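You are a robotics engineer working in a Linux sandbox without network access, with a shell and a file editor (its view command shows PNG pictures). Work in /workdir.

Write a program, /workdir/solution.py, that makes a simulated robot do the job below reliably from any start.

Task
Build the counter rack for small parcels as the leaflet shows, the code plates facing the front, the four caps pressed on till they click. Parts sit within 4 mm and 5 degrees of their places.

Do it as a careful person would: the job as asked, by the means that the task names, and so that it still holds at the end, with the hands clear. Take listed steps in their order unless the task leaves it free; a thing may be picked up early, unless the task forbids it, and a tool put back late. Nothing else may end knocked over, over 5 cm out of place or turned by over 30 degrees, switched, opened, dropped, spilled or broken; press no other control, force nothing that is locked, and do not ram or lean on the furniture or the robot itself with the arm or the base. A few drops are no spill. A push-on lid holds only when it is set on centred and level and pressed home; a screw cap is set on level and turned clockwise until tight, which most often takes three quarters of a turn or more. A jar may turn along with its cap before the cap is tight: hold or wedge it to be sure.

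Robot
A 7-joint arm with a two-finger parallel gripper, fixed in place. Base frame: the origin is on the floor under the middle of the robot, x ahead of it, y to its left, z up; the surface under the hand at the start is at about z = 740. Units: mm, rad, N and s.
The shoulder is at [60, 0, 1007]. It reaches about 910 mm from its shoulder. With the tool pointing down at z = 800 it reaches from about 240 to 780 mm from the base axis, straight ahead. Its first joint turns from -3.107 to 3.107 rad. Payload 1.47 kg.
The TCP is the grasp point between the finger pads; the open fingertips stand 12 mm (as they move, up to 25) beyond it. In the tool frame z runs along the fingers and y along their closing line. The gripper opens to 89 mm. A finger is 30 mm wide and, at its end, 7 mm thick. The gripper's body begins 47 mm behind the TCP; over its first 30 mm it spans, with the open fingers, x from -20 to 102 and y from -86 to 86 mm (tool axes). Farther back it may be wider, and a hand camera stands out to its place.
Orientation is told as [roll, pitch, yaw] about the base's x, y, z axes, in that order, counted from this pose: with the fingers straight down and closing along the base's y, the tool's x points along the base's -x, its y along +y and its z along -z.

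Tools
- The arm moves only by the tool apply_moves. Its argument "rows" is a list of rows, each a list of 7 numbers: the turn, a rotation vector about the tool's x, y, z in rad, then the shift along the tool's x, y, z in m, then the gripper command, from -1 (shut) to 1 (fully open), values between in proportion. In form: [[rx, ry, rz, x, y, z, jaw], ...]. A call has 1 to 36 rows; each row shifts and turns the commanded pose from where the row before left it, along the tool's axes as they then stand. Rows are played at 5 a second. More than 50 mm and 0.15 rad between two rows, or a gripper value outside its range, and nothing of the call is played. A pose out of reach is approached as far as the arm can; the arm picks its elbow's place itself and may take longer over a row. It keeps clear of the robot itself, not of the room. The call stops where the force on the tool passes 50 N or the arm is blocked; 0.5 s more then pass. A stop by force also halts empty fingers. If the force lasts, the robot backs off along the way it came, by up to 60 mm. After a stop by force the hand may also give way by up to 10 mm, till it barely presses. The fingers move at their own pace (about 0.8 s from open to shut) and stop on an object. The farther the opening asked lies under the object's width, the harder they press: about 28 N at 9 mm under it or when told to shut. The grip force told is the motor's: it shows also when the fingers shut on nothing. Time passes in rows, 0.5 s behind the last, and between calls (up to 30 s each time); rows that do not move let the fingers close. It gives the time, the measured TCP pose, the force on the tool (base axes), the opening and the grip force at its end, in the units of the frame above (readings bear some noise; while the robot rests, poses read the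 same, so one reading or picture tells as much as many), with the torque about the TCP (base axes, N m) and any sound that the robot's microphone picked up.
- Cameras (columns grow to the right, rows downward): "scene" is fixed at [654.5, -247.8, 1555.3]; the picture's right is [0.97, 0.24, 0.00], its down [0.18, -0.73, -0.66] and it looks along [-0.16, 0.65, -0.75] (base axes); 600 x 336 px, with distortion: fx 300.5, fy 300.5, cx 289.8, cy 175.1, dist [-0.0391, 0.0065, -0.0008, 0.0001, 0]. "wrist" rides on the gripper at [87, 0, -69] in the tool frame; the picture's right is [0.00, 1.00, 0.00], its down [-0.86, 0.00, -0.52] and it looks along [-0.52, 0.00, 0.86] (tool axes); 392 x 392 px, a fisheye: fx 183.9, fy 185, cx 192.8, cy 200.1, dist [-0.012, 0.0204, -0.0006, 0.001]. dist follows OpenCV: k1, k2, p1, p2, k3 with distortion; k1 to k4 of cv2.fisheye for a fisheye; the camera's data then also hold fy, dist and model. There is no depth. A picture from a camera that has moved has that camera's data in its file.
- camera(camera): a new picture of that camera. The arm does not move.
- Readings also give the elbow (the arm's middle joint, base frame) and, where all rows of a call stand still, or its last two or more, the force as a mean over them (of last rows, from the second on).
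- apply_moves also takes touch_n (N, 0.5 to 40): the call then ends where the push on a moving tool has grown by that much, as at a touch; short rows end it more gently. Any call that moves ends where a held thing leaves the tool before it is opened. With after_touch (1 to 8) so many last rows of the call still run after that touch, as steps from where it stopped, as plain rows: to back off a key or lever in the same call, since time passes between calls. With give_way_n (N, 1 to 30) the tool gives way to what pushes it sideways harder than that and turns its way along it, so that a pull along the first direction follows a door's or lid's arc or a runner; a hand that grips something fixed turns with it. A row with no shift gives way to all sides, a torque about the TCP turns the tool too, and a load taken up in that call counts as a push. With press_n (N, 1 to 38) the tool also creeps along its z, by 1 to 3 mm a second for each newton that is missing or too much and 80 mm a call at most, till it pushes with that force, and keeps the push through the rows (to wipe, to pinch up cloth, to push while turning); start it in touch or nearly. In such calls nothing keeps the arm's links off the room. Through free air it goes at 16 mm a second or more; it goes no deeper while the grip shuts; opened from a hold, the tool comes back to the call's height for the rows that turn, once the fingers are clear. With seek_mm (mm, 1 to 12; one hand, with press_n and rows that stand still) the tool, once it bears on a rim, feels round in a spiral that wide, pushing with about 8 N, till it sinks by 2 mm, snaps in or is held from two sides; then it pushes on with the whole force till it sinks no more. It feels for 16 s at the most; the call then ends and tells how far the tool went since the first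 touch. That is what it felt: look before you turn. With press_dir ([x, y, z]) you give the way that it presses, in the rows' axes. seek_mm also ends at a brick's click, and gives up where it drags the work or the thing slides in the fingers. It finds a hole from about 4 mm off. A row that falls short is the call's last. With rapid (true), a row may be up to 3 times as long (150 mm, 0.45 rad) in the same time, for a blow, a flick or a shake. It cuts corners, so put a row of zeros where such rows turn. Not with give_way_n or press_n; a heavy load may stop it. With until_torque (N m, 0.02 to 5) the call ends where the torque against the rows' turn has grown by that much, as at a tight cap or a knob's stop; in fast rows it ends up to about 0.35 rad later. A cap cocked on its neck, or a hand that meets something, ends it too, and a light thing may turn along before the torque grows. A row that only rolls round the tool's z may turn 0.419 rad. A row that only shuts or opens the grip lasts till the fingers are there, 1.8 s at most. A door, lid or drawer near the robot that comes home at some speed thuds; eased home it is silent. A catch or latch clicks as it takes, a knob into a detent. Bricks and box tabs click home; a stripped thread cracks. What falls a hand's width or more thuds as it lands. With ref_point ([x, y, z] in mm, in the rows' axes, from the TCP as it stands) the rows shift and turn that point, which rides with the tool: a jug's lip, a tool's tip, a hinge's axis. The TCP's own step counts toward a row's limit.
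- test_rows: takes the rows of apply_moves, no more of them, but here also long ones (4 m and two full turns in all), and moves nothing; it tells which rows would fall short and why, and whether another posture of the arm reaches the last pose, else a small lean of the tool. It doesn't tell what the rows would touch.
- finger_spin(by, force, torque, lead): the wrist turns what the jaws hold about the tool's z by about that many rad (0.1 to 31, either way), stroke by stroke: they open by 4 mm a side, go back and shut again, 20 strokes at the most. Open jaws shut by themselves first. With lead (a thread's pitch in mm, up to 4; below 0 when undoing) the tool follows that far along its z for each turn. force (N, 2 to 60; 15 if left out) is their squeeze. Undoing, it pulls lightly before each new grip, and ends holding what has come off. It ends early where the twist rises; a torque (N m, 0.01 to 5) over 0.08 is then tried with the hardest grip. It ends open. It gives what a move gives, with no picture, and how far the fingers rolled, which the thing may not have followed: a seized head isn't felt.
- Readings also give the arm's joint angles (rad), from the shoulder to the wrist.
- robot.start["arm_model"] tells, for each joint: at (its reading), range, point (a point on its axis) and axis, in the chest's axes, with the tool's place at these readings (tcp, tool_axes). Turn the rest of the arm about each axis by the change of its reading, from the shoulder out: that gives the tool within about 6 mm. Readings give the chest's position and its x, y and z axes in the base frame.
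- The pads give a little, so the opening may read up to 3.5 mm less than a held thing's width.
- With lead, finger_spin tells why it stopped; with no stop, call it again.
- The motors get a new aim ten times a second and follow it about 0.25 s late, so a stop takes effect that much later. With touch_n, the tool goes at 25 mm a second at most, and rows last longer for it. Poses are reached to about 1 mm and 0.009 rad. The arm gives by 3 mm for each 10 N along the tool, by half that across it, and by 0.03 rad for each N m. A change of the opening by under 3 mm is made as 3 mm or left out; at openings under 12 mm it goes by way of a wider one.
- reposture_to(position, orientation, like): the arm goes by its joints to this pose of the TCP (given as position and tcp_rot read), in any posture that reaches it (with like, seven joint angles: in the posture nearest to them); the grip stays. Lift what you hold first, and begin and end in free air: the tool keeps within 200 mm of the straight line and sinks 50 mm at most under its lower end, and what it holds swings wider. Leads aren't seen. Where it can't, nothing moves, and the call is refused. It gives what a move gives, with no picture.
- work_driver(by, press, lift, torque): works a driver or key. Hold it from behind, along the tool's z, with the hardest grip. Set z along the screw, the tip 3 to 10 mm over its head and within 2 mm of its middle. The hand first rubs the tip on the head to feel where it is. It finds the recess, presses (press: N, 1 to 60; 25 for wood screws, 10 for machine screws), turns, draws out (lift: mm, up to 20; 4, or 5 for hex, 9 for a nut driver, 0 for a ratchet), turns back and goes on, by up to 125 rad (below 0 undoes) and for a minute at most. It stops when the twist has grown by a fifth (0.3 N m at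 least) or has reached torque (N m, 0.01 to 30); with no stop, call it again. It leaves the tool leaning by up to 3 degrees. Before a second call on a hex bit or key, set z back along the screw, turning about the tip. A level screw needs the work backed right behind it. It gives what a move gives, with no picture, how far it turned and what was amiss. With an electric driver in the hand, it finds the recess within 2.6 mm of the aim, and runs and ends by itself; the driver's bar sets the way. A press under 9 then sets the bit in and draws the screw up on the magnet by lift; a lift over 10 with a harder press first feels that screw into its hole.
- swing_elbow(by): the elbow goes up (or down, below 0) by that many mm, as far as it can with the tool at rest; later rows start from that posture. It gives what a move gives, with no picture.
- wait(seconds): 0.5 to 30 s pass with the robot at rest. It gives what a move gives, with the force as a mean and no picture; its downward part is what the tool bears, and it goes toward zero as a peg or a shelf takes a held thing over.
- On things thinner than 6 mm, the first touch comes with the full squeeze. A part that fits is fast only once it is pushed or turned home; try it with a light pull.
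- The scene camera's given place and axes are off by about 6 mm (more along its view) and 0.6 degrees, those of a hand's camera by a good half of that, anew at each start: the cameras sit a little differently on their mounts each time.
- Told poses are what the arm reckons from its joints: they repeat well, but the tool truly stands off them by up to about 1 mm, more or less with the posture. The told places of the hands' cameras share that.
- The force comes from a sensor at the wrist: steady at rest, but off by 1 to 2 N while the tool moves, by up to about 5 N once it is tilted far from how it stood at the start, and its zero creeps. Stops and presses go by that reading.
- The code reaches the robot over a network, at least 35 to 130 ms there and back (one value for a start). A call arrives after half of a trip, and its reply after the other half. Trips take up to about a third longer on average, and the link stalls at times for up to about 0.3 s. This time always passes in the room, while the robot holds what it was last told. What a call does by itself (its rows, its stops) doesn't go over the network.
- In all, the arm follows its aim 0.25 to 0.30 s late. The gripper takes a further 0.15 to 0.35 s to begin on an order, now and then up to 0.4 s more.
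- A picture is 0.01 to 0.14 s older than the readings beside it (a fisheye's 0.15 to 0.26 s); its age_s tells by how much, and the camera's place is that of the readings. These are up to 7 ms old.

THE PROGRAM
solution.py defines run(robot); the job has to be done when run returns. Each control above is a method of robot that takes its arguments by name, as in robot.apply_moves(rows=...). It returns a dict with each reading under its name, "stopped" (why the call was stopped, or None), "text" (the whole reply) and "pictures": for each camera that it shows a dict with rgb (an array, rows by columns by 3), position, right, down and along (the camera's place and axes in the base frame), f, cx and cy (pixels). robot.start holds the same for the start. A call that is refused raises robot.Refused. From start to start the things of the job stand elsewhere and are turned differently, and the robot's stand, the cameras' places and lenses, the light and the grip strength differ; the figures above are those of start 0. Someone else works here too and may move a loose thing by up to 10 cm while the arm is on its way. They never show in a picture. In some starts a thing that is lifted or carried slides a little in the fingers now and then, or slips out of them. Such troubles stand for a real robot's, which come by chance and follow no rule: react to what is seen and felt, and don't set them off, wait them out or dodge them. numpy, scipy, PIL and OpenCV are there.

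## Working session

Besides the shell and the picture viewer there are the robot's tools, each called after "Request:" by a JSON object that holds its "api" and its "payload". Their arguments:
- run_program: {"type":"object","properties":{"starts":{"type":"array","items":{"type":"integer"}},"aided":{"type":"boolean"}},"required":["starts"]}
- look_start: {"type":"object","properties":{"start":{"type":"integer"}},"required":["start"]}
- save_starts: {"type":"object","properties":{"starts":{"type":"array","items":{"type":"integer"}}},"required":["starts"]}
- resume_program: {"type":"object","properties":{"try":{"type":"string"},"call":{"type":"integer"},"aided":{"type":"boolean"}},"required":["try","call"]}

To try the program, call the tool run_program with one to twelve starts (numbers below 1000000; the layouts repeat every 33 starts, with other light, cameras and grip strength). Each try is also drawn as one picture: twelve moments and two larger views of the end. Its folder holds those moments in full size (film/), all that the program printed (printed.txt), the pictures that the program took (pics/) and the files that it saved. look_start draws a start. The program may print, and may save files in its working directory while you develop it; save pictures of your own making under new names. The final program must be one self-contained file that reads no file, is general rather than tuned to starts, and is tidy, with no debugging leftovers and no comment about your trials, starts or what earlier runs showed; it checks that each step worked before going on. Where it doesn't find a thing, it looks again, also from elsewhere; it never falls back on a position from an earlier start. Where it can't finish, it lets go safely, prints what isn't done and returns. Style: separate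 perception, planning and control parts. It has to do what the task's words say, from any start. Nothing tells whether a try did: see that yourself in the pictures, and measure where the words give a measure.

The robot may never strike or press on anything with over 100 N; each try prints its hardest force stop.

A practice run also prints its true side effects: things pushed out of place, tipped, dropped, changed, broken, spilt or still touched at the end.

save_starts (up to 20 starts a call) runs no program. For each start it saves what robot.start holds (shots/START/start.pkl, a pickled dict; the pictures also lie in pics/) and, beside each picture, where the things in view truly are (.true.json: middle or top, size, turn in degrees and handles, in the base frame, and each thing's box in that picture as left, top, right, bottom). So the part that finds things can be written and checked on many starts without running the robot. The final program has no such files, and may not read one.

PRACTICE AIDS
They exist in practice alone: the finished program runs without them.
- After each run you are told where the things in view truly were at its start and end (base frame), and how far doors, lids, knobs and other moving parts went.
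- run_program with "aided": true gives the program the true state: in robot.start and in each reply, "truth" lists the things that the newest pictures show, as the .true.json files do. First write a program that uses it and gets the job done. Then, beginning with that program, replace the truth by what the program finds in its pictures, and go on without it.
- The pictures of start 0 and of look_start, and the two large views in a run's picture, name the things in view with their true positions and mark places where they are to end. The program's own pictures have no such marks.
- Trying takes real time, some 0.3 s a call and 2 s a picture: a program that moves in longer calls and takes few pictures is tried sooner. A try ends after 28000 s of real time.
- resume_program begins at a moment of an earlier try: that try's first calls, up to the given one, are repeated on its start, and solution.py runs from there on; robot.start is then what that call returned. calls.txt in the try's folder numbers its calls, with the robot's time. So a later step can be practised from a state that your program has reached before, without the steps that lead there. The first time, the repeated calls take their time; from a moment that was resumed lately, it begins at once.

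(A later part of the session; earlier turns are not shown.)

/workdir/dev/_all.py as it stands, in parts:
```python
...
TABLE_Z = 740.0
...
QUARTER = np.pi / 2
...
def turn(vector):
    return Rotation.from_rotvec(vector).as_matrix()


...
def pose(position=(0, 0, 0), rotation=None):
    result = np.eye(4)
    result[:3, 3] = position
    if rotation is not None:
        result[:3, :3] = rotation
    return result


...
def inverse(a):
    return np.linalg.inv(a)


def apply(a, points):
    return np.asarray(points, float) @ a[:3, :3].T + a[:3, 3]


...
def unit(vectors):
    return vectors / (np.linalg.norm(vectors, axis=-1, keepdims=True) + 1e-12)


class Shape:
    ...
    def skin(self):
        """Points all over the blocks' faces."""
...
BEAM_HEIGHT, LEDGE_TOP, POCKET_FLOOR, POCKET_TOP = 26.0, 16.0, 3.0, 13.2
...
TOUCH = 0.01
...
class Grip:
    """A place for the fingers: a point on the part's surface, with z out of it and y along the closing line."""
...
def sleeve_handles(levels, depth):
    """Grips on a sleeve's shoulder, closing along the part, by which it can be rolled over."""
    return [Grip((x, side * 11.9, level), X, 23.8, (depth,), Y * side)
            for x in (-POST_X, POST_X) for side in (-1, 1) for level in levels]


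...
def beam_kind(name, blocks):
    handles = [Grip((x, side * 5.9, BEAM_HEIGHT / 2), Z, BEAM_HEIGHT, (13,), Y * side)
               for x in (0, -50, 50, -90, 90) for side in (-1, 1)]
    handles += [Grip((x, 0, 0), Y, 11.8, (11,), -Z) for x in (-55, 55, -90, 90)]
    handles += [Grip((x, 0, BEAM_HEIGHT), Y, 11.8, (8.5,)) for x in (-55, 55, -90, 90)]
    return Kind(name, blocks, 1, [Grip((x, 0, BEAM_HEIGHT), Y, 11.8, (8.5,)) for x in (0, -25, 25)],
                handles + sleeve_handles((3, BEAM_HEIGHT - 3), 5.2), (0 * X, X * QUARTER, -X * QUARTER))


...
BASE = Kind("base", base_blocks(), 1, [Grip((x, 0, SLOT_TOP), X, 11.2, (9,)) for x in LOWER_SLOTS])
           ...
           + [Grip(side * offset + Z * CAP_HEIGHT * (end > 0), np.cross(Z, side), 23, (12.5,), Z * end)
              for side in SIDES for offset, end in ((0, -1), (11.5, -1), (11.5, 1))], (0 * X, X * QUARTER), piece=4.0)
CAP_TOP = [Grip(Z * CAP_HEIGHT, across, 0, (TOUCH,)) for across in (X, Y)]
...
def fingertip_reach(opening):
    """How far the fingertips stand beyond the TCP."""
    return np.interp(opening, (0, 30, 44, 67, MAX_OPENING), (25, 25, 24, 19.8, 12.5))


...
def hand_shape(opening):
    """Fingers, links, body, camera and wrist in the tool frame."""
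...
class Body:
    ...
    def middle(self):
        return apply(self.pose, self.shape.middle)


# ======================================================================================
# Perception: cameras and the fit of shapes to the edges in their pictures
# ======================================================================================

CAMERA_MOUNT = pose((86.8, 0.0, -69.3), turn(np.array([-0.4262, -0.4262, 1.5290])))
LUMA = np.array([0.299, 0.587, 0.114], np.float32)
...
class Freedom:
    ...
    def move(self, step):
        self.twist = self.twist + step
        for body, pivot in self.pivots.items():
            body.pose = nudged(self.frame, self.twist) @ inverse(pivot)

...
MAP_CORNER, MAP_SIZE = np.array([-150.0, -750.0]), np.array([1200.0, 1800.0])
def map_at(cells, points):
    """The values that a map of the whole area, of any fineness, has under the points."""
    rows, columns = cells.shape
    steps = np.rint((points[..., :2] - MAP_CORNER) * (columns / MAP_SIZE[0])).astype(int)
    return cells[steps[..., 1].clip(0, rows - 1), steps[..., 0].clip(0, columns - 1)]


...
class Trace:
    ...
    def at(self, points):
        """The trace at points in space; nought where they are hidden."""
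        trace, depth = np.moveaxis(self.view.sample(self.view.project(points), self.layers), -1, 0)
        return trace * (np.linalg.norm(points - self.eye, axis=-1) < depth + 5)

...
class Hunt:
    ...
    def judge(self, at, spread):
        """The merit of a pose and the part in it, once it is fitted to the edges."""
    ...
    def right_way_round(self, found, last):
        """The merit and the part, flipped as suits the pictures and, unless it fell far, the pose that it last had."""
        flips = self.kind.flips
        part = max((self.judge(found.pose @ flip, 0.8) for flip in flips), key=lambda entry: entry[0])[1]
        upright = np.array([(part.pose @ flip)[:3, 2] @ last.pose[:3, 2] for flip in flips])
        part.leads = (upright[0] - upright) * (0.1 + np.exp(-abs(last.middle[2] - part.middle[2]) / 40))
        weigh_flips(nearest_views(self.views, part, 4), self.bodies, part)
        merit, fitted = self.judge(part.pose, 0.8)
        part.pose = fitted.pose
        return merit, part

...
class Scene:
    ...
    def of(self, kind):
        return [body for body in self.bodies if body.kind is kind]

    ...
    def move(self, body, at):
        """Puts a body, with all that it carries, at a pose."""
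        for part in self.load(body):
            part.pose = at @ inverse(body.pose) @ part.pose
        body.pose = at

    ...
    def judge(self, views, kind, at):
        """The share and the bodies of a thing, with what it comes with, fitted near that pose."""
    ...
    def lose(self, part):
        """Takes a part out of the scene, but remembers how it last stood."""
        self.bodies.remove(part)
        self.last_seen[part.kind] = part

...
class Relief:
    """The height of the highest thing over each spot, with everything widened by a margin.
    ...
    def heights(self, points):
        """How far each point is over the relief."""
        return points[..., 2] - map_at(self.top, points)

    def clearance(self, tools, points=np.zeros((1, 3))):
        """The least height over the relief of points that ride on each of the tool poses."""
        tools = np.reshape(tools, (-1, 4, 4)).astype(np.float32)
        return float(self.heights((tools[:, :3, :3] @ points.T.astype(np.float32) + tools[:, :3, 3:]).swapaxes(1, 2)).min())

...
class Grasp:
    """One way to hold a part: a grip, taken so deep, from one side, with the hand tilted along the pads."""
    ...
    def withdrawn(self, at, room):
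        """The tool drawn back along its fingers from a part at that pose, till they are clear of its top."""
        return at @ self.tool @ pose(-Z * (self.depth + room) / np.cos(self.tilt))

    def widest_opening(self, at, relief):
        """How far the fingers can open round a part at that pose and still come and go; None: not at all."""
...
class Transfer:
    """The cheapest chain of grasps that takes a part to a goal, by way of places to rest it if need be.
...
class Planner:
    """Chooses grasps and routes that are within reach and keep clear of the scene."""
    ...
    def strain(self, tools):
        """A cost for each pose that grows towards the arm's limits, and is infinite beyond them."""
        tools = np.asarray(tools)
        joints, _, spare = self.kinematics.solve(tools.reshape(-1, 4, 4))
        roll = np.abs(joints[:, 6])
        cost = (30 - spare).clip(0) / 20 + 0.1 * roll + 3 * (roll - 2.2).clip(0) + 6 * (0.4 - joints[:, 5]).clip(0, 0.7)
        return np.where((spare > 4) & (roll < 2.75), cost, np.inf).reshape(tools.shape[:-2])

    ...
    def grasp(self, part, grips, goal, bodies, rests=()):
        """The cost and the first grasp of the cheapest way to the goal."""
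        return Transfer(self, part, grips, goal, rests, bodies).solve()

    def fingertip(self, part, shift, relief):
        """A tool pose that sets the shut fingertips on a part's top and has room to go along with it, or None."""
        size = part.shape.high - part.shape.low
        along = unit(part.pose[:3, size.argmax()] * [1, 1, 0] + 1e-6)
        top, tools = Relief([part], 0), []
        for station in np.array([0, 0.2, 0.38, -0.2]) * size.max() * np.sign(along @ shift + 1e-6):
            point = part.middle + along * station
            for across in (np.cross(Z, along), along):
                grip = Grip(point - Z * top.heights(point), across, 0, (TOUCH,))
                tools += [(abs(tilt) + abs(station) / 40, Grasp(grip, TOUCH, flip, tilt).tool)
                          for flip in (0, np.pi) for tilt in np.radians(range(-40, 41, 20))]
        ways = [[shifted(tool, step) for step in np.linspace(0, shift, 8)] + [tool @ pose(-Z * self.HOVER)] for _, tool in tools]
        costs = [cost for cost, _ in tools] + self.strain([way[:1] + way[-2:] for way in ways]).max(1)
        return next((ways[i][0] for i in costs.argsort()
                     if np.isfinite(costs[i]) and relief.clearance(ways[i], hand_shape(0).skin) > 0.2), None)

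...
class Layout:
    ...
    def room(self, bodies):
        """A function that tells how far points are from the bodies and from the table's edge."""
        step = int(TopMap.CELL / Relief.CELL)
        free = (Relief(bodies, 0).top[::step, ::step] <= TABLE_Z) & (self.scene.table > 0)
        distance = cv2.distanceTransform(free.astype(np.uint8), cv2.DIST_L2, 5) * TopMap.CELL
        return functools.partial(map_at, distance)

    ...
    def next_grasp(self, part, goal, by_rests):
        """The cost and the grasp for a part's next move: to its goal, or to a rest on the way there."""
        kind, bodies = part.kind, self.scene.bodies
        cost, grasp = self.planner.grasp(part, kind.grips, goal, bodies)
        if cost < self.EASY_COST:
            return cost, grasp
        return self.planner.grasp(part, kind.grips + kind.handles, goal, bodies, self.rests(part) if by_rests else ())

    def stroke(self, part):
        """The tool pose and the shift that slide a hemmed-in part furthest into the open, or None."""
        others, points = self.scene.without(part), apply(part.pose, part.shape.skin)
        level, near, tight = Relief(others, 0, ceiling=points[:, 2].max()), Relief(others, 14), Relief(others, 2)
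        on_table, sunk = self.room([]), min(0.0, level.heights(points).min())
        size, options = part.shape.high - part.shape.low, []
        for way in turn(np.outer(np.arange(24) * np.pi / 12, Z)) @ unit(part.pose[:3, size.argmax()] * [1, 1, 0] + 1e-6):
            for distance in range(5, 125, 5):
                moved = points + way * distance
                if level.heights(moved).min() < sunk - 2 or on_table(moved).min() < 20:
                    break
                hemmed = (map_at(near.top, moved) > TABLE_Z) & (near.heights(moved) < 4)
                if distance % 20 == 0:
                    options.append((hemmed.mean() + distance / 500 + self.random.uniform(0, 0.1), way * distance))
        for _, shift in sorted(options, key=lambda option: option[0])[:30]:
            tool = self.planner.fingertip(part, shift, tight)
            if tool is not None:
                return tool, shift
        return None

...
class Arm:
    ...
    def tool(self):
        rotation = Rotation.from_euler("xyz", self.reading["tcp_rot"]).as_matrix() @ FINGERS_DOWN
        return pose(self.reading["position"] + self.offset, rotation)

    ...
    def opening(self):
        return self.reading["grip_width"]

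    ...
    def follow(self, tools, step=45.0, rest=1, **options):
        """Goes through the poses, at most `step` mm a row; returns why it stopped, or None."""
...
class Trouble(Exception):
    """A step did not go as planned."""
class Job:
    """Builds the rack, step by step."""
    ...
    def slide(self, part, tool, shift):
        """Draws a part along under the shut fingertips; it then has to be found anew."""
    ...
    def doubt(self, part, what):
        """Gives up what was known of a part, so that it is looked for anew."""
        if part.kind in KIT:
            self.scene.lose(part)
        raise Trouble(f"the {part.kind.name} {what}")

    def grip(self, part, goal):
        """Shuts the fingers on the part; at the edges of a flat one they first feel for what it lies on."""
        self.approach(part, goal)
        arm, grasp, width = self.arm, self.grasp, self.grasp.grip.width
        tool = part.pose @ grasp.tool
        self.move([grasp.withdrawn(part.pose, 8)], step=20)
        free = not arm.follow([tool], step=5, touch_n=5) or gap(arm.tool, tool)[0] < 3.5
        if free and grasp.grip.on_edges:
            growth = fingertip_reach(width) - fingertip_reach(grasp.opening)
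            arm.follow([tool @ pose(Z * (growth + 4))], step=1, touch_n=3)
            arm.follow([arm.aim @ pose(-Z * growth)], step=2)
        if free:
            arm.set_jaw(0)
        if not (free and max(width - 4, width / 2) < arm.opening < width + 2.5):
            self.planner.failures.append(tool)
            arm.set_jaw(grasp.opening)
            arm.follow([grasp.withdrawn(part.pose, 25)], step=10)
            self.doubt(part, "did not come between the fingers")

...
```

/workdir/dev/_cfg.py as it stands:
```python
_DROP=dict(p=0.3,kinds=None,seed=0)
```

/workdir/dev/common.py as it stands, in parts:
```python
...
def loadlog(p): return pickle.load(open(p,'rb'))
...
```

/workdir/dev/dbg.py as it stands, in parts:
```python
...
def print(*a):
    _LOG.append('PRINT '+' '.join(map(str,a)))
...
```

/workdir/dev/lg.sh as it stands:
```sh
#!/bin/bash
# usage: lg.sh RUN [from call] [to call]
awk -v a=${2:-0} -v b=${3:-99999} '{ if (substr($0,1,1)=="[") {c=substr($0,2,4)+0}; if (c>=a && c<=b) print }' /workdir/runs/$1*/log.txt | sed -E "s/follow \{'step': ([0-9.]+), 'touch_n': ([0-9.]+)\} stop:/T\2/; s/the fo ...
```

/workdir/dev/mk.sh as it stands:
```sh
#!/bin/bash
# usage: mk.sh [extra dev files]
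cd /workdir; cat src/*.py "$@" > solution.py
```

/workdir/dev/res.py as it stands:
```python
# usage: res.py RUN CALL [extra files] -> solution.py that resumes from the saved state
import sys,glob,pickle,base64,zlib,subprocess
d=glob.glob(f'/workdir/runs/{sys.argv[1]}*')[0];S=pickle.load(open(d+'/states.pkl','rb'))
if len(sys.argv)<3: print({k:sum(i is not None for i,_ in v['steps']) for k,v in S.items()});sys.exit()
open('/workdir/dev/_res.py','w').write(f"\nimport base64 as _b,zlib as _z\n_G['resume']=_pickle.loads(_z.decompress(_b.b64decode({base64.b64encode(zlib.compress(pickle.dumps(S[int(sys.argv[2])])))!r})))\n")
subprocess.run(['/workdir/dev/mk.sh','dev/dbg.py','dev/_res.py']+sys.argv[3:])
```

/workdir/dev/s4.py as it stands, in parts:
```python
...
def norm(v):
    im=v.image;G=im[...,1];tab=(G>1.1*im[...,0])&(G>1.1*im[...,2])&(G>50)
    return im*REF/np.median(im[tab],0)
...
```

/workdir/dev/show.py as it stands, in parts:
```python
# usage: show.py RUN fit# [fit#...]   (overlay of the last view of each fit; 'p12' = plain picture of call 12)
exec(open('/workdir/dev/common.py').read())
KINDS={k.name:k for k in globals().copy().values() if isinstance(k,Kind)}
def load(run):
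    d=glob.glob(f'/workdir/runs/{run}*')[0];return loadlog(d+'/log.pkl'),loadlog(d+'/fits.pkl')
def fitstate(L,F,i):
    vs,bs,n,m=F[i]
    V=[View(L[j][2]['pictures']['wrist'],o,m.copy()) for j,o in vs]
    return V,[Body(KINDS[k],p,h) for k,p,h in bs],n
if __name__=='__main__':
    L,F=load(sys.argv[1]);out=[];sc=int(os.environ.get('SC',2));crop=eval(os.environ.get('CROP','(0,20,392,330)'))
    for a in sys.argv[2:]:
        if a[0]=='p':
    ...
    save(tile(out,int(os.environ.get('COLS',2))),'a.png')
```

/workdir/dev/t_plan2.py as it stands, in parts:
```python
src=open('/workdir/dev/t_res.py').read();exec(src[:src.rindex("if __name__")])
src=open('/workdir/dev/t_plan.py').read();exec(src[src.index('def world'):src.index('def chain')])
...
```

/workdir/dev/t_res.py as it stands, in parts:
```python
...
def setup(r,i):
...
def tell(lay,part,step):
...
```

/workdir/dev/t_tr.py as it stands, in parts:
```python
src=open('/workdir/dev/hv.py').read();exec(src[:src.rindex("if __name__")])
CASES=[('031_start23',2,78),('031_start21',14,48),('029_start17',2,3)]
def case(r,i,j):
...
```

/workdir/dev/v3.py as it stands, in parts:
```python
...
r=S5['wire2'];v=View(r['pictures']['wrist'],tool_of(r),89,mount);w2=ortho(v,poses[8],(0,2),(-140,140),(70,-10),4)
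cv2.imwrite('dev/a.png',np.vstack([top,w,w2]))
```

```bash
cd /workdir; cat src/35_fit.py; cat dev/hv.py | head -40
```

```text
class Freedom:
    """How far some bodies, as one, may be from where they are thought to be: six spreads about a pivot in the first."""

    def __init__(self, bodies, spread, pivot=np.eye(4)):
        self.bodies, self.spread = bodies, np.array(spread, float)
        self.frame, self.twist = bodies[0].pose @ pivot, np.zeros(6)
        self.pivots = {body: inverse(body.pose) @ self.frame for body in bodies}

    def chain(self, body):
        """The matrix that turns a twist at the pivot into a twist of that body."""
        rotation, position = self.pivots[body][:3, :3], self.pivots[body][:3, 3]
        return np.block([[rotation, np.cross(position, rotation.T).T], [0 * rotation, rotation]])

    def move(self, step):
        self.twist = self.twist + step
        for body, pivot in self.pivots.items():
            body.pose = nudged(self.frame, self.twist) @ inverse(pivot)

    def outlines(self, view, scene):
        scene = self.bodies + [body for body in scene if body not in self.pivots]
        return [outline for outline in (Outline(view, body, scene) for body in self.bodies) if len(outline)]


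def sweep(views, scene, freedom):
    """Tries a grid of poses over the body's freest axes and keeps the one that meets most edges."""
    window, tables, slopes, weights = 16, [], [], []
    for view in views:
        for outline in freedom.outlines(view, scene):
            outline.match(1.5)
            slopes.append(outline.linearise()[1] @ freedom.chain(outline.body))
            tables.append((outline.responses(window)[1] / 0.12).clip(0, 1))
            weights.append(outline.weight)
    if not tables:
        return
    table, slope, weight = (np.concatenate(a).astype(np.float32) for a in (tables, slopes, weights))
    motion = np.sqrt(weight @ slope ** 2 / weight.sum()) * 2.5 * freedom.spread
    finest = max(9, int(np.cbrt(1e7 / len(table)) / 2))
    counts = np.where(motion >= np.sort(motion)[-3], np.minimum(np.floor(motion / 0.6), finest), 0).astype(int)
    shares = np.stack(np.meshgrid(*(np.arange(-n, n + 1) / max(n, 1) for n in counts)), -1).reshape(-1, 6)
    twists = (shares * 2.5 * freedom.spread).astype(np.float32)
    blur = max(0.8, 0.9 * (motion / np.maximum(counts, 1))[counts > 0].max(initial=0))
    table = cv2.GaussianBlur(table * weight[:, None], (0, 0), blur, sigmaY=0.01)
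    table[:, [0, -1]] = 0
    columns = np.rint(2 * twists @ slope.T + table.shape[1] // 2).astype(np.int32).clip(0, table.shape[1] - 1)
    scores = table[np.arange(len(table)), columns].sum(1)
    freedom.move(twists[(scores - 0.2 * (shares ** 2).sum(1)).argmax()])


def fit(views, scene, freedoms, mount_spread=1e-6, windows=(3.0, 2.0, 1.5)):
    """Moves the bodies, and the camera within its slack, until their edges lie on the pictures' edges.

    Returns, for each freedom, the share of its edges that the pictures confirm.
    """
    first_view = 6 * len(freedoms)
    spread = np.concatenate([f.spread for f in freedoms] + [ARM_SLACK] * len(views) + [np.zeros(6) + mount_spread])
    mount, start = views[0].mount, views[0].mount.copy()
    for window in windows:
        outlines = [(i, k, outline) for i, freedom in enumerate(freedoms) for k, view in enumerate(views)
                    for outline in freedom.outlines(view, scene)]
        for _ in range(3):
            state = np.concatenate([f.twist for f in freedoms] + [v.slack for v in views] + [mount - start])
            normal, pull = np.eye(len(spread)), -state / spread
            for i, k, outline in outlines:
                outline.match(window)
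                miss, by_body, by_camera = outline.linearise()
                slope = np.c_[by_body @ freedoms[i].chain(outline.body), by_camera * (not outline.body.held), by_camera]
                index = np.r_[6 * i:6 * i + 6, first_view + 6 * k:first_view + 6 * k + 6, -6:0]
                slope *= spread[index]
                weight = outline.weight * outline.strength / (1 + (miss / (0.35 * window)) ** 2) ** 2 / PIXEL_NOISE ** 2
                normal[np.ix_(index, index)] += slope.T @ (slope * weight[:, None])
                pull[index] -= slope.T @ (miss * weight)
            steps = (np.linalg.solve(normal, pull) * spread).reshape(-1, 6)
            for freedom, step in zip(freedoms, steps):
                freedom.move(step)
            for view, step in zip(views, steps[len(freedoms):]):
                view.slack += step
            mount += steps[-1]
    evidence = np.zeros((len(freedoms), 2))
    for i, _, outline in outlines:
        evidence[i] += outline.agreement()
    for view in views:
        view.slack = np.zeros(6)
    return evidence[:, 0] / (evidence[:, 1] + 2)


def refine(views, scene, bodies, spread, pivot=np.eye(4)):
    """Fits some bodies, as one, from some way off; returns the share of their edges that the pictures confirm."""
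    freedom = Freedom(bodies, spread, pivot)
    sweep(views, scene, freedom)
    return fit(views, scene, [freedom])[0]


def calibrate(views, scene, body):
    """Finds how the camera sits on its mount from views of one body on the table."""
    others = [other for other in scene if other is not body]
    for view in views:
        seen = Body(body.kind, body.pose)
        if refine([view], others, [seen], (6, 6, 4, 0.007, 0.007, 0.015)) > 0.4:
            view.slack = twist_between(view.told, body.pose @ inverse(seen.pose) @ view.camera) - view.mount
    fit(views, scene, [Freedom([body], (10, 10, 0.1, 1e-4, 1e-4, 0.03))], MOUNT_SPREAD, (3.0, 2.0, 1.5, 1.5))


def tone(colours):
    return np.log(np.asarray(colours, np.float32) + 12)


def colour_miss(view, scene, body):
    """How far the picture's colours over a body are from the body's own, whatever the brightness."""
    points = apply(body.pose, body.shape.skin)
    _, expected, owner = view.render([body, *scene, view.hand], points)
    ratio = (tone(view.sample(view.project(points))) - tone(expected))[owner == 0]
    return np.abs(ratio - np.median(ratio)).mean() if len(ratio) else np.inf


def preference(view, scene, first, second):
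    """How much more a picture looks like the first body than like the second in its stead, from -1 to 1."""
    fineness, area = 2, np.zeros(2 * np.array(view.image.shape[:2]), np.uint8)
    for body in (first, second):
        pixels = view.project(apply(body.pose, body.shape.skin))
        cv2.fillConvexPoly(area, cv2.convexHull(np.rint(fineness * pixels).astype(np.int32)), 1)
    pixels = np.argwhere(cv2.dilate(area, np.ones((13, 13))))[:, ::-1] / fineness
    pixels = pixels[view.shows(pixels)][::1 + len(pixels) // 30000]
    points = view.camera[:3, 3] + view.rays(pixels)
    _, behind, owner = blocked = view.render([*scene, view.hand], points)
    meant, hits = [], []
    for body in (first, second):
        depth, colour, own = view.render([body], points)
        hits.append((own == 0) & (depth < blocked[0] + 0.5))
        meant.append(tone(np.where(hits[-1][:, None], colour, behind)))
    seen, meant, hits = tone(view.sample(pixels)), np.array(meant), np.array(hits)
    alike, clear = np.abs(meant[0] - meant[1]).max(1) < 0.02, (owner != len(scene)) | hits.all(0)
    for own in (True, False):
        sample = alike & clear & (hits == own).all(0)
        meant[hits == own] += np.median((seen - meant[0])[sample], axis=0) if sample.any() else 0
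    apart, off = (a - 0.6 * a.mean(1, keepdims=True) for a in (meant[0] - meant[1], seen - meant.mean(0)))
    size = np.linalg.norm(apart, axis=1) + 1e-6
    weight = np.minimum(size / 0.3, 1) * (clear & ~alike)
    return weight @ (2 * (off * apart).sum(1) / size ** 2).clip(-1, 1) / (weight.sum() + 15 * fineness ** 2)


def weigh_flips(views, scene, part):
    """Adds what the pictures tell of which way round a part is, and turns it the likeliest way."""
    flips, others = part.kind.flips, [body for body in scene if body is not part]
    for index in 1 + np.flatnonzero(part.leads[1:] < 3):
        part.leads[index] += sum(preference(view, others, part, Body(part.kind, part.pose @ flips[index])) for view in views)
    best = part.leads.argmin()
    part.pose, part.leads = part.pose @ flips[best], part.leads[np.arange(len(flips)) ^ best] - part.leads[best]

# usage: hv.py RUN hunt# [k]  -> crops round the found part in each view, plain above and overlaid below
exec(open('/workdir/dev/show.py').read().split("if __name__")[0])
def hunt_state(run,i):
    d=glob.glob(f'/workdir/runs/{run}*')[0];L=loadlog(d+'/log.pkl');H=loadlog(d+'/hunts.pkl')[i];m=H['mount'].copy()
    V=[View(L[j][2]['pictures']['wrist'],o,m) for j,o in H['views']]
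    shape=(MAP_SIZE[::-1]/TopMap.CELL).astype(int)
    return H,V,[Body(KINDS[k],p,h) for k,p,h in H['bodies']],np.unpackbits(H['table'])[:shape.prod()].reshape(shape)
def crops(V,B,part,size=330,over=True,gain=1.5):
    a,b=[],[]
    for v in V:
        px=v.project(apply(part.pose,part.shape.corners.reshape(-1,3)));c=(px.min(0)+px.max(0))/2;h=int(max(np.ptp(px,axis=0).max()*.62,14))
        x,y=(int(np.clip(t-h,0,392-2*h)) for t in c);sc=max(1,int(np.ceil(size/(2*h))))
        a.append(cv2.resize(draw(v,B,sc,(x,y,x+2*h,y+2*h),[],gain),(size,size),interpolation=cv2.INTER_AREA))
        if over:b.append(cv2.resize(draw(v,B+[part],sc,(x,y,x+2*h,y+2*h),[part],gain),(size,size),interpolation=cv2.INTER_AREA))
    return a+b
if __name__=='__main__':
    out=[]
    for i in sys.argv[2:]:
        H,V,B,T=hunt_state(sys.argv[1],int(i));part=Body(KINDS[H['kind']],H.get('final',H['found'][0][1]))
        out+=crops(nearest_views(V,part,4),B,part,int(os.environ.get('S',330)),os.environ.get('O','1')=='1',float(os.environ.get('G',1.5)))
    save(tile(out,4),'a.png')
```

```bash
cd /workdir; python - <<'E'
import sys
sys.path.insert(0,'/workdir/dev'); from ed import sub
sub('42','''        """The merit and the part, flipped as suits the pictures and, unless it fell far, the pose that it last had."""
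        flips = self.kind.flips
        part = max((self.judge(found.pose @ flip, 0.8) for flip in flips), key=lambda entry: entry[0])[1]
        upright = np.array([(part.pose @ flip)[:3, 2] @ last.pose[:3, 2] for flip in flips])
        part.leads = (upright[0] - upright) * (0.1 + np.exp(-abs(last.middle[2] - part.middle[2]) / 40))
''','''        """The merit and the part, flipped as suits the pictures and the pose that it last had.

        A short fall seldom turns a part over, and no fall is likely to turn a long one end for end.
        """
        kind, size = self.kind, self.shape.high - self.shape.low
        part = max((self.judge(found.pose @ flip, 0.8) for flip in kind.flips), key=lambda entry: entry[0])[1]
        steadiness = Z * (0.1 + np.exp(-abs(last.middle[2] - part.middle[2]) / 40))
        steadiness[size.argmax()] += size.max() / 500 * (last.kind is kind)
        kept = np.array([max((part.pose @ flip @ symmetry * last.pose)[:3, :3].sum(0) @ steadiness
                             for symmetry in kind.symmetries) for flip in kind.flips])
        part.leads = kept[0] - kept
''')
sub('20','''handles + sleeve_handles((3, BEAM_HEIGHT - 3), 5.2), (0 * X, X * QUARTER, -X * QUARTER))''','''handles + sleeve_handles((3, BEAM_HEIGHT - 3), 5.2), np.outer(range(4), X * QUARTER))''')
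sub('20','''(11.5, 1))], (0 * X, X * QUARTER), piece=4.0)''','''(11.5, 1))], np.outer(range(3), X * QUARTER),
           piece=4.0)''')
sub('80','''            growth = fingertip_reach(width) - fingertip_reach(grasp.opening)
            arm.follow([tool @ pose(Z * (growth + 4))], step=1, touch_n=3)
            arm.follow([arm.aim @ pose(-Z * growth)], step=2)
''','''            growth = fingertip_reach(width) - fingertip_reach(grasp.opening)
            slope = abs(tool[2, 1]) * (grasp.opening - width) / 2
            arm.follow([tool @ pose(Z * (growth + 4 - slope))], step=1, touch_n=3)
            arm.follow([arm.aim @ pose(Z * (slope - growth))], step=2)
''')
E
dev/mk.sh dev/dbg.py
cat > dev/t_c.py <<'E'
src=open('/workdir/dev/t_res.py').read();exec(src[:src.rindex("if __name__")])
sc,step,P,lay,part=setup('031_start23','80')
part.pose=part.pose@part.kind.flips[3];tell(lay,part,step)
sc,step,P,lay,part=setup('031_start21','59')
base=sc.of(BASE)[0];print((inverse(base.pose)@part.pose).round(2).tolist(),apply(inverse(base.pose),part.middle))
T=Transfer(P,part,part.kind.grips+part.kind.handles,step,[],sc.bodies)
for i,g in enumerate(T.grasps):
    if np.isfinite(T.costs[0,i]):
        t=part.pose@g.tool
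        c=[T.bare.clearance(t,hand_shape(round(g.grip.width+k)).skin) for k in (2,6)]
        if max(c)>-12:print(g.grip.at[:3,3],g.grip.width,round(np.degrees(g.tilt)),np.array(c),T.bare.clearance(g.withdrawn(part.pose,25),hand_shape(round(g.grip.width+6)).skin),P.strain([t]))
E
python dev/t_c.py
```

```text
rear beam [506. 249. 769.] [ 0.    0.01 -1.  ] at [-55.   0.   0.] w 11.8 tilt 0 depth 11.0 open 34 slant 0 -> table [ 0.  0. -1.] cost 33.1 5.0s
[[-0.2, -0.82, -0.54, 159.33], [0.01, -0.55, 0.83, 4.08], [-0.98, 0.16, 0.12, 16.45], [0.0, 0.0, 0.0, 1.0]] [146.9   23.24  19.21]
[ -1.55 -42.    23.  ] 46 10 [-6.71 -7.9 ] 17.6180419921875 [1.59]
[ -1.55 -42.    23.  ] 46 20 [-2.21 -1.82] 17.10894775390625 [1.81]
[ -1.55 -42.    23.  ] 46 30 [-2.76 -2.44] 17.02117919921875 [inf]
[ -1.55 -42.    23.  ] 46 40 [-3.52 -3.29] 24.21063232421875 [inf]
[ -1.55 -42.    23.  ] 46 50 [-4.48 -4.36] 19.882568359375 [inf]
[ -1.55 -42.    23.  ] 46 -30 [-2.76 -2.44] 17.02117919921875 [inf]
[ -1.55 -42.    23.  ] 46 -20 [-2.21 -1.82] 17.10894775390625 [0.24]
[ -1.55 -42.    23.  ] 46 -10 [-2.11 -7.9 ] 17.6180419921875 [0.05]
[ -1.55 -42.    23.  ] 46 0 [-9.17 -8.27] 17.4554443359375 [0.06]
[ -1.55 -42.    23.  ] 46 10 [-8.92 -8.92] 18.2025146484375 [0.07]
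[ -1.55 -28.    23.  ] 46 40 [  7.03 -86.14] 17.31146240234375 [inf]
[ -1.55 -28.    23.  ] 46 50 [4.18 4.31] 21.5777587890625 [inf]
[ -1.55 -28.    23.  ] 46 -40 [-10.22 -86.14] 12.34173583984375 [inf]
```

```bash
cd /workdir; cat > dev/t_c.py <<'E'
src=open('/workdir/dev/t_res.py').read();exec(src[:src.rindex("if __name__")])
sc,step,P,lay,part=setup('031_start21','59')
f=P.fingertip
def ft(part,shift,relief):
    r=f(part,shift,relief);print(shift,r is not None);return r
P.fingertip=ft
print(lay.stroke(part))
R=Relief(sc.bodies,0).top;img=cv2.applyColorMap(np.clip((R-740)*4,0,255).astype(np.uint8),cv2.COLORMAP_JET)
c=((part.middle[:2]-MAP_CORNER)/2).astype(int)
cv2.imwrite('dev/a.png',cv2.resize(img[c[1]-80:c[1]+80,c[0]-80:c[0]+80][::-1],None,fx=3,fy=3,interpolation=0))
E
python dev/t_c.py
```

```text
[-13.01 -15.19   0.  ] False
[-16.5  -11.31   0.  ] False
[-18.86  -6.65   0.  ] False
[-19.94  -1.54   0.  ] False
None
```

View /workdir/dev/a.png

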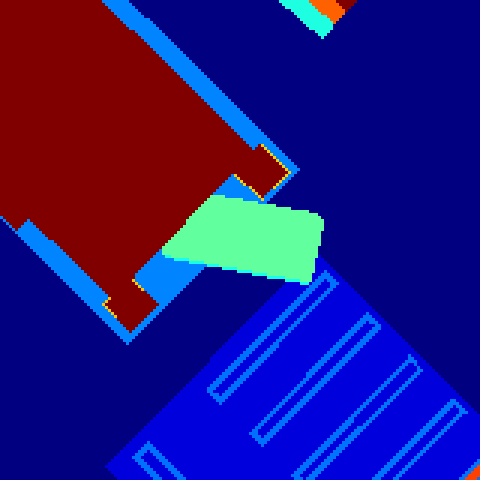

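```bash
cd /workdir; python - <<'E'
import sys
sys.path.insert(0,'/workdir/dev'); from ed import sub
sub('60','''        size = part.shape.high - part.shape.low
        along = unit(part.pose[:3, size.argmax()] * [1, 1, 0] + 1e-6)
        top, tools = Relief([part], 0), []
        for station in np.array([0, 0.2, 0.38, -0.2]) * size.max() * np.sign(along @ shift + 1e-6):
            point = part.middle + along * station
            for across in (np.cross(Z, along), along):
                grip = Grip(point - Z * top.heights(point), across, 0, (TOUCH,))
                tools += [(abs(tilt) + abs(station) / 40, Grasp(grip, TOUCH, flip, tilt).tool)
                          for flip in (0, np.pi) for tilt in np.radians(range(-40, 41, 20))]
''','''        skin, tools = apply(part.pose, part.shape.skin), []
        along = unit(part.length * [1, 1, 0] + 1e-6)
        for station in np.array([0, 0.2, 0.38, -0.2, -0.38]) * np.sign(along @ shift + 1e-6):
            point = part.middle + part.length * station
            apart = np.linalg.norm((skin - point)[:, :2], axis=1)
            point[2] = skin[apart < apart.min() + 8, 2].max()
            for angle, tilt in itertools.product(np.arange(8) * np.pi / 4, np.radians((0, 20, -20, 40, -40, 55, -55))):
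                grasp = Grasp(Grip(point, turn(Z * angle) @ along, 0, ()), TOUCH, 0, tilt)
                tools.append((abs(tilt) + 2 * abs(station - 0.1), grasp.tool))
''')
sub('20','''        return apply(self.pose, self.shape.middle)
''','''        return apply(self.pose, self.shape.middle)

    @property
    def length(self):
        """The vector from one end to the other."""
        size = self.shape.high - self.shape.low
        return self.pose[:3, size.argmax()] * size.max()
''')
sub('65','''        on_table, sunk = self.room([]), min(0.0, level.heights(points).min())
        size, options = part.shape.high - part.shape.low, []
        for way in turn(np.outer(np.arange(24) * np.pi / 12, Z)) @ unit(part.pose[:3, size.argmax()] * [1, 1, 0] + 1e-6):
            for distance in range(5, 125, 5):
                moved = points + way * distance
                if level.heights(moved).min() < sunk - 2 or on_table(moved).min() < 20:
                    break
                hemmed = (map_at(near.top, moved) > TABLE_Z) & (near.heights(moved) < 4)
                if distance % 20 == 0:
                    options.append((hemmed.mean() + distance / 500 + self.random.uniform(0, 0.1), way * distance))
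        for _, shift in sorted(options, key=lambda option: option[0])[:30]:
''','''        on_table, options = self.room([]), []
        for way in turn(np.outer(np.arange(24) * np.pi / 12, Z)) @ unit(part.length * [1, 1, 0] + 1e-6):
            jammed = 0
            for distance in range(5, 125, 5):
                moved = points + way * distance
                jammed = max(jammed, (level.heights(moved) < -2).mean())
                if on_table(moved).min() < min(20, on_table(points).min()):
                    break
                if distance % 20 == 0:
                    hemmed = ((map_at(near.top, moved) > TABLE_Z) & (near.heights(moved) < 4)).mean()
                    options.append((hemmed + 5 * jammed + distance / 500 + self.random.uniform(0, 0.1), way * distance))
        for _, shift in sorted(options, key=lambda option: option[0])[:40]:
''')
E
dev/mk.sh dev/dbg.py;python dev/t_res.py 029_start11:7 031_start24:3 031_start21:3 031_start21:59 032_start21:1 032_start21:3
```

```text
divider [525.44 410.91 765.4 ] [-0.94 -0.   -0.33] NONE 2.4s rests 17 stroke (array([510.12, 398.06, 794.48]), array([ 0.,  0., -1.]), array([61.29, 51.41,  0.  ])) 2.7s
divider [489.41 384.82 765.14] [-0.96 -0.01  0.28] NONE 3.3s rests 20 stroke (array([489.41, 384.82, 793.26]), array([ 0.,  0., -1.]), array([-44.42, -40.34,   0.  ])) 3.6s
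divider [427.25 419.87 765.95] [ 0.94 -0.    0.35] NONE 2.6s rests 20 stroke (array([427.25, 419.87, 794.25]), array([ 0.,  0., -1.]), array([56.5 , 56.63,  0.  ])) 2.9s
divider [536.99 345.69 758.16] [-0.98  0.17  0.12] NONE 3.0s rests 26 stroke (array([539.58, 341.92, 790.74]), array([-0.36,  0.53, -0.77]), array([ 98.3 , -18.36,   0.  ])) 3.4s
divider [465. 448. 764.] [ 0.97 -0.01  0.25] at [ 1.6 28.  23. ] w 46.0 tilt 10 depth 1.9 open 68 slant 17 -> table [1. 0. 0.] cost 22.9 3.0s
divider [464. 450. 765.] [ 0.96 -0.01  0.28] at [ 1.6 14.  23. ] w 46.0 tilt -30 depth 1.9 open 68 slant 33 -> tray [-0. -1. -0.] cost 19.4 1.6s
```

```bash
cd /workdir; python - <<'E'
import sys
sys.path.insert(0,'/workdir/dev'); from ed import sub
sub('60','''            opening, toll = grasp.widest_opening(self.poses[stop], self.bare), 8
''','''            opening, toll = grasp.widest_opening(self.poses[stop], self.bare), 8
        tool = self.poses[stop] @ grasp.tool
        if grasp.grip.on_edges and self.bare.clearance(tool, hand_shape(round(grasp.grip.width)).skin) < 3:
            toll += 30 * abs(tool[2, 1])
''')
sub('80','''        """The grasp for the next move of a part to its goal; a part that is hemmed in is slid into the open first."""
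        grasp = self.layout.next_grasp(part, goal, goal in self.steps)[1]
        if grasp is not None:
            return grasp
        stroke = self.layout.stroke(part) if goal in self.steps and part.carrier is None else None
        if stroke is None:
            raise Trouble(f"the {part.kind.name} cannot be gripped where it is")
        self.slide(part, *stroke)
''','''        """The grasp for the next move of a part to its goal; a part that defies the fingers is slid elsewhere first."""
        grasp = self.layout.next_grasp(part, goal, goal in self.steps)[1]
        if (grasp is None or self.missed_grips > 2) and goal in self.steps and part.carrier is None:
            stroke, self.missed_grips = self.layout.stroke(part), 0
            if stroke:
                self.slide(part, *stroke)
                self.doubt(part, "had to be slid")
        if grasp is None:
            raise Trouble(f"the {part.kind.name} cannot be gripped where it is")
        return grasp
''')
sub('80','''        """Draws a part along under the shut fingertips; it then has to be found anew."""''','''        """Draws a part along under the shut fingertips."""''')
sub('80','''        self.scene.lose(part)
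        arm.aim = arm.tool
        self.move([arm.aim @ pose(-Z * Planner.HOVER)], step=12)
        raise Trouble(f"the {part.kind.name} was hemmed in")
''','''        arm.aim = arm.tool
        arm.follow([arm.aim @ pose(-Z * Planner.HOVER)], step=12)
''')
sub('80','''self.overviews = self.failed_puts = 0''','''self.overviews = self.missed_grips = self.failed_puts = 0''')
sub('80','''            self.planner.failures.append(tool)
''','''            self.planner.failures.append(tool)
            self.missed_grips += 1
''')
sub('80','''        part.held, part.carrier, self.held, self.failed_puts = True, None, part, 0
''','''        part.held, part.carrier, self.held = True, None, part
        self.missed_grips = self.failed_puts = 0
''')
sub('80','TURNS_PER_STEP = 16','TURNS_PER_STEP = 24')
E
dev/mk.sh dev/dbg.py;python dev/t_res.py 032_start21:1 032_start21:3; cat > dev/stop.py <<'E'

# ---- stop early (practice only) ----
_STOP=globals().get('_STOP',dict(steps=1,turns=12))
Job.TURNS_PER_STEP=_STOP['turns']
_adv=Job.advance
def _adv2(s,step):
    _G.setdefault('n0',len(s.open_steps))
    _adv(s,step)
    if _G['n0']-len(s.open_steps)>=_STOP['steps']:raise KeyError('done')
Job.advance=_adv2
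E
python dev/res.py 031_start24 | cut -c1-200;  python dev/res.py 031_start21 1104 dev/stop.py
```

```text
divider [465. 448. 764.] [ 0.97 -0.01  0.25] at [ 1.6 42.  23. ] w 46.0 tilt 20 depth 1.9 open 68 slant 24 -> table [1. 0. 0.] cost 23.8 3.6s
divider [464. 450. 765.] [ 0.96 -0.01  0.28] at [ 1.6 42.  23. ] w 46.0 tilt 10 depth 1.9 open 68 slant 19 -> table [1. 0. 0.] cost 23.5 3.2s
{41: 1, 58: 2, 70: 2, 98: 2, 117: 2, 130: 2, 141: 2, 152: 2, 163: 2, 174: 2, 185: 2, 196: 2, 207: 2, 218: 2, 229: 2, 240: 2, 251: 2, 262: 2, 263: 2}
```

Request:
{"api": "resume_program", "payload": {"try": "031_start21", "call": 1104}}

```text
start 21: the program ran to its end; ended at 2887 s after 15 calls; force stops 0; side effects: none; picture: runs/033_start21/film.png
truly, at the start (base frame, mm): rack base middle [416.0, 433.0, 762.0], turned -45.0 degrees; rack post middle [272.0, 644.0, 833.0], turned -45.0 degrees; rack post middle [309.0, 607.0, 833.0], turned -45.0 degrees; rack post middle [233.0, 605.0, 833.0], turned -45.0 degrees; rack post middle [269.0, 568.0, 833.0], turned -45.0 degrees; front beam middle [244.0, 283.0, 753.0], turned 141.0 degrees; rear beam middle [318.0, 322.0, 753.0], turned 132.0 degrees; shelf panel middle [107.0, 525.0, 764.0], turned 45.0 degrees; wire back middle [119.0, 737.0, 766.0], turned 66.0 degrees; shelf divider middle [557.0, 277.0, 768.0], turned -45.0 degrees; shelf divider middle [585.0, 249.0, 768.0], turned -45.0 degrees; shelf divider middle [614.0, 221.0, 768.0], turned -45.0 degrees; shelf divider middle [642.0, 192.0, 768.0], turned -45.0 degrees; shelf divider middle [670.0, 164.0, 768.0], turned -45.0 degrees; code plate middle [496.0, 176.0, 763.0], turned -45.0 degrees; code plate middle [569.0, 103.0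, 763.0], turned -45.0 degrees
truly, at the end (base frame, mm): rack base middle [417.0, 432.0, 762.0], turned -45.0 degrees; rack post middle [550.0, 388.0, 843.0], turned -45.0 degrees; rack post middle [463.0, 299.0, 843.0], turned -45.0 degrees; rack post middle [373.0, 564.0, 843.0], turned -45.0 degrees; rack post middle [285.0, 475.0, 843.0], turned -45.0 degrees; front beam middle [291.0, 304.0, 755.0], turned -35.0 degrees; rear beam middle [460.0, 475.0, 853.0], turned 135.0 degrees; shelf panel middle [107.0, 525.0, 764.0], turned 45.0 degrees; wire back middle [119.0, 737.0, 766.0], turned 66.0 degrees; shelf divider middle [378.0, 471.0, 779.0], turned -45.0 degrees; shelf divider middle [417.0, 431.0, 779.0], turned -45.0 degrees; shelf divider middle [601.0, 248.0, 755.0], turned -45.0 degrees; shelf divider middle [642.0, 192.0, 768.0], turned -45.0 degrees; shelf divider middle [670.0, 164.0, 768.0], turned -45.0 degrees; code plate middle [365.0, 379.0, 774.0], turned -45.0 degrees; code plate middle [569.0, 103.0, 763.0], turned -45.0 degrees
seated 12 calls 15 cpu 50 troubles ['e is no free way for the arm*61', 'arm cannot get a view*12']
```

```bash
cd /workdir; W=200 dev/lg.sh 033_start21 0 3 | head -8; cat runs/033_start21/calls.txt | cut -c1-200 | tail -4; W=200 dev/lg.sh 031_start21 895 931 | grep -v "fit#" | head -40; cat src/50_kinematics.py
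```

```text
[ 1 2824] TROUBLE there is no free way for the arm
[ 1 2824] TROUBLE there is no free way for the arm
[ 1 2824] TROUBLE there is no free way for the arm
[ 1 2824] TROUBLE there is no free way for the arm
[ 1 2824] TROUBLE there is no free way for the arm
[ 1 2824] TROUBLE the arm cannot get a view
PRINT Looking again: the arm cannot get a view.
[ 2 2830] TROUBLE there is no free way for the arm
1116 2875.4 s apply_moves
1117 2882.3 s apply_moves
1118 2885.7 s apply_moves
1119 2886.7 s apply_moves
[896 2397] flips front beam [1.82, 1.68, 2.18] -> [2.48, 2.32, 2.79] 
[896 2397] GRASP front beam at [ 0. -5.9 13. ] out [-0. -1. -0.] w 26.0 tilt 0 slant 6 depth 13 open 48 -> table[243. 390. 753.] up[ 0. -1. 0.]
[898 2400] T5 None left (-0.4 0.6 0.6 | -0.1 0 0.3) F [ 1.5 -0.9 -0.9] w 48.0 
[900 2404] T10 None left (-0.5 0.7 0.3 | 0 0 0.1) F [ 1.6 -1.2 -2.2] w 26.0 
[901 2404] TOOK front beam w 26.0 F [ 1.6 -1.2 -2.2] q [-0.4 -1.4]
[905 2412] T4 None left (0.7 0.3 0.5 | 0 -0.1 0) F [ 1.5 -0.9 -2. ] w 26.0 
[907 2413] T4 None left (0.8 0.1 -0.1 | 0 -0.1 0) F [ 1.5 -0.9 -2.1] w 26.0 
[908 2414] T3 row 3:he force on the tool left (1.1 0.9 -7.2 | 0 0 0) F [ 1.4 -1.1 0.3] w 26.0 
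[908 2414] LOWER front beam True height 0.2 q [-0.2 -0.5] 
[911 2418] TROUBLE there is no free way for the arm
PRINT Looking again: there is no free way for the arm.
[922 2439] SURVEY base 417,432,761 -45/0; leaflet 477,669,873 -41/0; tray 585,193,748 -45/0; stand 270,606,755 135/0; green c 365,379,774 -45/0; purple 569,103,764 -45/0; shelf p 107,525,765 45/0; wir
[924 2458] flips front beam [2.48, 2.32, 2.79] -> [3.16, 2.9, 3.58] 
[924 2458] GRASP front beam at [-125.2 -11.9 23. ] out [-0. -1. -0.] w 23.8 tilt 50 slant 50 depth 5.2 open 46 -> table[252. 331. 740.] up[0. 0. 1.]
[926 2462] T5 None left (-1.1 -0.3 -0.4 | -0.1 -0.1 0.3) F [ 1.5 -1. -0.7] w 45.6 
[928 2465] T10 None left (-1.0 0.2 -0.3 | -0.1 -0.2 0) F [ 1.7 -1.3 -2. ] w 23.9 
[929 2465] TOOK front beam w 23.9 F [ 1.7 -1.3 -2. ] q [0.3 2.6]
[929 2465] TROUBLE there is no free way for the arm
PRINT Looking again: there is no free way for the arm.

# ======================================================================================
# Planning: the arm's reach
# ======================================================================================


class Kinematics:
    """The arm's joints for tool poses, with the elbow up and in the arm's upright plane."""

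    FREE = [0, 1, 3, 4, 5, 6]
    BODY_RADIUS = 195.0

    def __init__(self, start):
        model = start["arm_model"]
        chest = pose(start["chest position"], np.array(start["chest axes"]).T)
        self.rest, self.limits = np.array(model["at"]), np.array(model["range"])
        self.points = apply(chest, model["point"])
        self.axes = unit(np.array(model["axis"]) @ chest[:3, :3].T)
        self.tool = chest @ pose(model["tcp"], Rotation.from_matrix(np.array(model["tool_axes"]).T).as_matrix())
        self.shoulder = self.points[1]
        self.span = np.linalg.norm(self.points[[3, 4]] - self.points[[1, 3]], axis=1).sum()

    def forward(self, joints):
        """Tool poses, joint points and joint axes for rows of joint angles."""
        count = len(joints)
        frame = np.tile(np.eye(4), (count, 1, 1))
        points, axes = np.zeros((2, count, 7, 3))
        for i, (point, axis) in enumerate(zip(self.points, self.axes)):
            points[:, i], axes[:, i] = frame[:, :3] @ np.r_[point, 1], frame[:, :3, :3] @ axis
            step = np.tile(np.eye(4), (count, 1, 1))
            step[:, :3, :3] = turn(np.outer(joints[:, i] - self.rest[i], axis))
            step[:, :3, 3] = point - step[:, :3, :3] @ point
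            frame = frame @ step
        return frame @ self.tool, points, axes

    def bearing(self, tool):
        return np.arctan2(tool[..., 1, 3] - self.shoulder[1], tool[..., 0, 3] - self.shoulder[0])

    def solve(self, tools):
        """Joint angles, joint points and the reach to spare (below 0: out of reach) for each pose."""
        tools = np.asarray(tools)
        joints = np.tile([0, 0.3, 0, 1.6, 0, 1.2, 0], (len(tools), 1))
        joints[:, 0] = self.bearing(tools)
        joints[:, 6] = joints[:, 0] - np.arctan2(-tools[:, 0, 1], tools[:, 1, 1]) - np.pi
        for _ in range(30):
            reached, points, axes = self.forward(joints)
            miss = np.c_[(tools - reached)[:, :3, 3] / 300,
                         turn_vector(tools[:, :3, :3] @ reached[:, :3, :3].transpose(0, 2, 1))]
            if np.abs(miss).max() < 1e-4:
                break
            slopes = np.concatenate([np.cross(axes, reached[:, None, :3, 3] - points) / 300, axes], 2)[:, self.FREE]
            normal = slopes @ slopes.transpose(0, 2, 1) + 1e-3 * np.eye(6)
            step = np.linalg.solve(normal, slopes @ miss[..., None])[..., 0]
            joints[:, self.FREE] += step * np.minimum(1, 0.4 / (np.abs(step).max(1, keepdims=True) + 1e-9))
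            joints[:, 3] = joints[:, 3].clip(0.45)
        joints[:, 6] = (joints[:, 6] + np.pi) % (2 * np.pi) - np.pi
        wrist = points[:, 4] - self.shoulder
        spare = np.minimum(self.span - np.linalg.norm(wrist, axis=1), np.linalg.norm(wrist[:, :2], axis=1) - self.BODY_RADIUS)
        allowed = ((joints > self.limits[:, 0] + 0.04) & (joints < self.limits[:, 1] - 0.04)).all(1)
        return joints, points, np.where(allowed & (np.abs(miss).max(1) < 2e-3), spare, -1.0)
```

```bash
cd /workdir; cat > dev/t_c.py <<'E'
src=open('/workdir/dev/t_res.py').read();exec(src[:src.rindex("if __name__")])
L=loadlog('runs/033_start21/log.pkl')
for n,k,r in L[:4]+L[-1:]:print(n,r['position'],r['tcp_rot'],r['joint angles'],r['grip_width'],r.get('stopped'))
print(L[0][2].keys())
L0=loadlog('runs/031_start21/log.pkl')
for n,k,r in L0[1100:1106]:print(n,r['position'],r['tcp_rot'],r['joint angles'],r['grip_width'],r.get('stopped'))
E
python dev/t_c.py
```

```text
start [-17.7, 73.5, 1394.3] [-0.641, 0.288, 2.937] [-0.625, -0.808, -0.553, 1.176, 1.018, 2.859, 0.103] 88.8 None
apply_moves [-17.7, 73.5, 1394.3] [-0.641, 0.288, 2.937] [-0.625, -0.808, -0.553, 1.176, 1.018, 2.859, 0.103] 88.8 None
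apply_moves [-17.7, 73.5, 1394.3] [-0.641, 0.288, 2.937] [-0.625, -0.808, -0.553, 1.176, 1.018, 2.859, 0.103] 88.8 None
apply_moves [-17.7, 73.5, 1394.3] [-0.641, 0.288, 2.937] [-0.625, -0.808, -0.553, 1.176, 1.018, 2.859, 0.103] 88.8 None
apply_moves [-17.7, 73.5, 1394.3] [-0.641, 0.288, 2.937] [-0.625, -0.808, -0.553, 1.176, 1.018, 2.859, 0.103] 88.8 None
dict_keys(['stopped', 'text', 'clock', 'position', 'tcp_rot', 'force', 'mean force', 'ft_torque', 'grip_width', 'finger_force', 'joint angles', 'elbow', "joints allow a turn about the tool's z of", 'chest position', 'chest axes', 'pictures', 'arm_model'])
apply_moves [559.4, 57.1, 1045.8] [0.002, 0.541, 1.61] [0.175, 0.178, 0.197, 1.656, -0.543, 1.518, 1.991] 88.8 NoneTraceback (most recent call last):
  File "/workdir/dev/t_c.py", line 6, in <module>
    for n,k,r in L0[1100:1106]:print(n,r['position'],r['tcp_rot'],r['joint angles'],r['grip_width'],r.get('stopped'))
                                       ~^^^^^^^^^^^^
KeyError: 'position'
```

```bash
cd /workdir; echo "_DROP=dict(p=0.3,kinds=None,seed=1);Job.TURNS_PER_STEP=12" > dev/_cfg.py; dev/mk.sh dev/dbg.py dev/_cfg.py dev/drop.py; python dev/lint.py | head
```

```text
attrs never read set()
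unknown attrs {'permutation', 'swing_elbow', 'choice', 'format_exc', 'integers', 'process_time', 'write', 'uniform', 'reposture_to', 'default_rng', 'apply_moves'}
unused arg _aft_survey r
unused arg _aft_approach r
unused arg _aft_approach goal
unused arg _aft_adv r
unused local candidates score
unused local candidates score
long [960, 2414, 2415, 2425, 2436, 2438, 2441, 2443, 2444, 2448, 2457, 2460, 2467, 2472, 2473, 2494, 2507, 2509]
```

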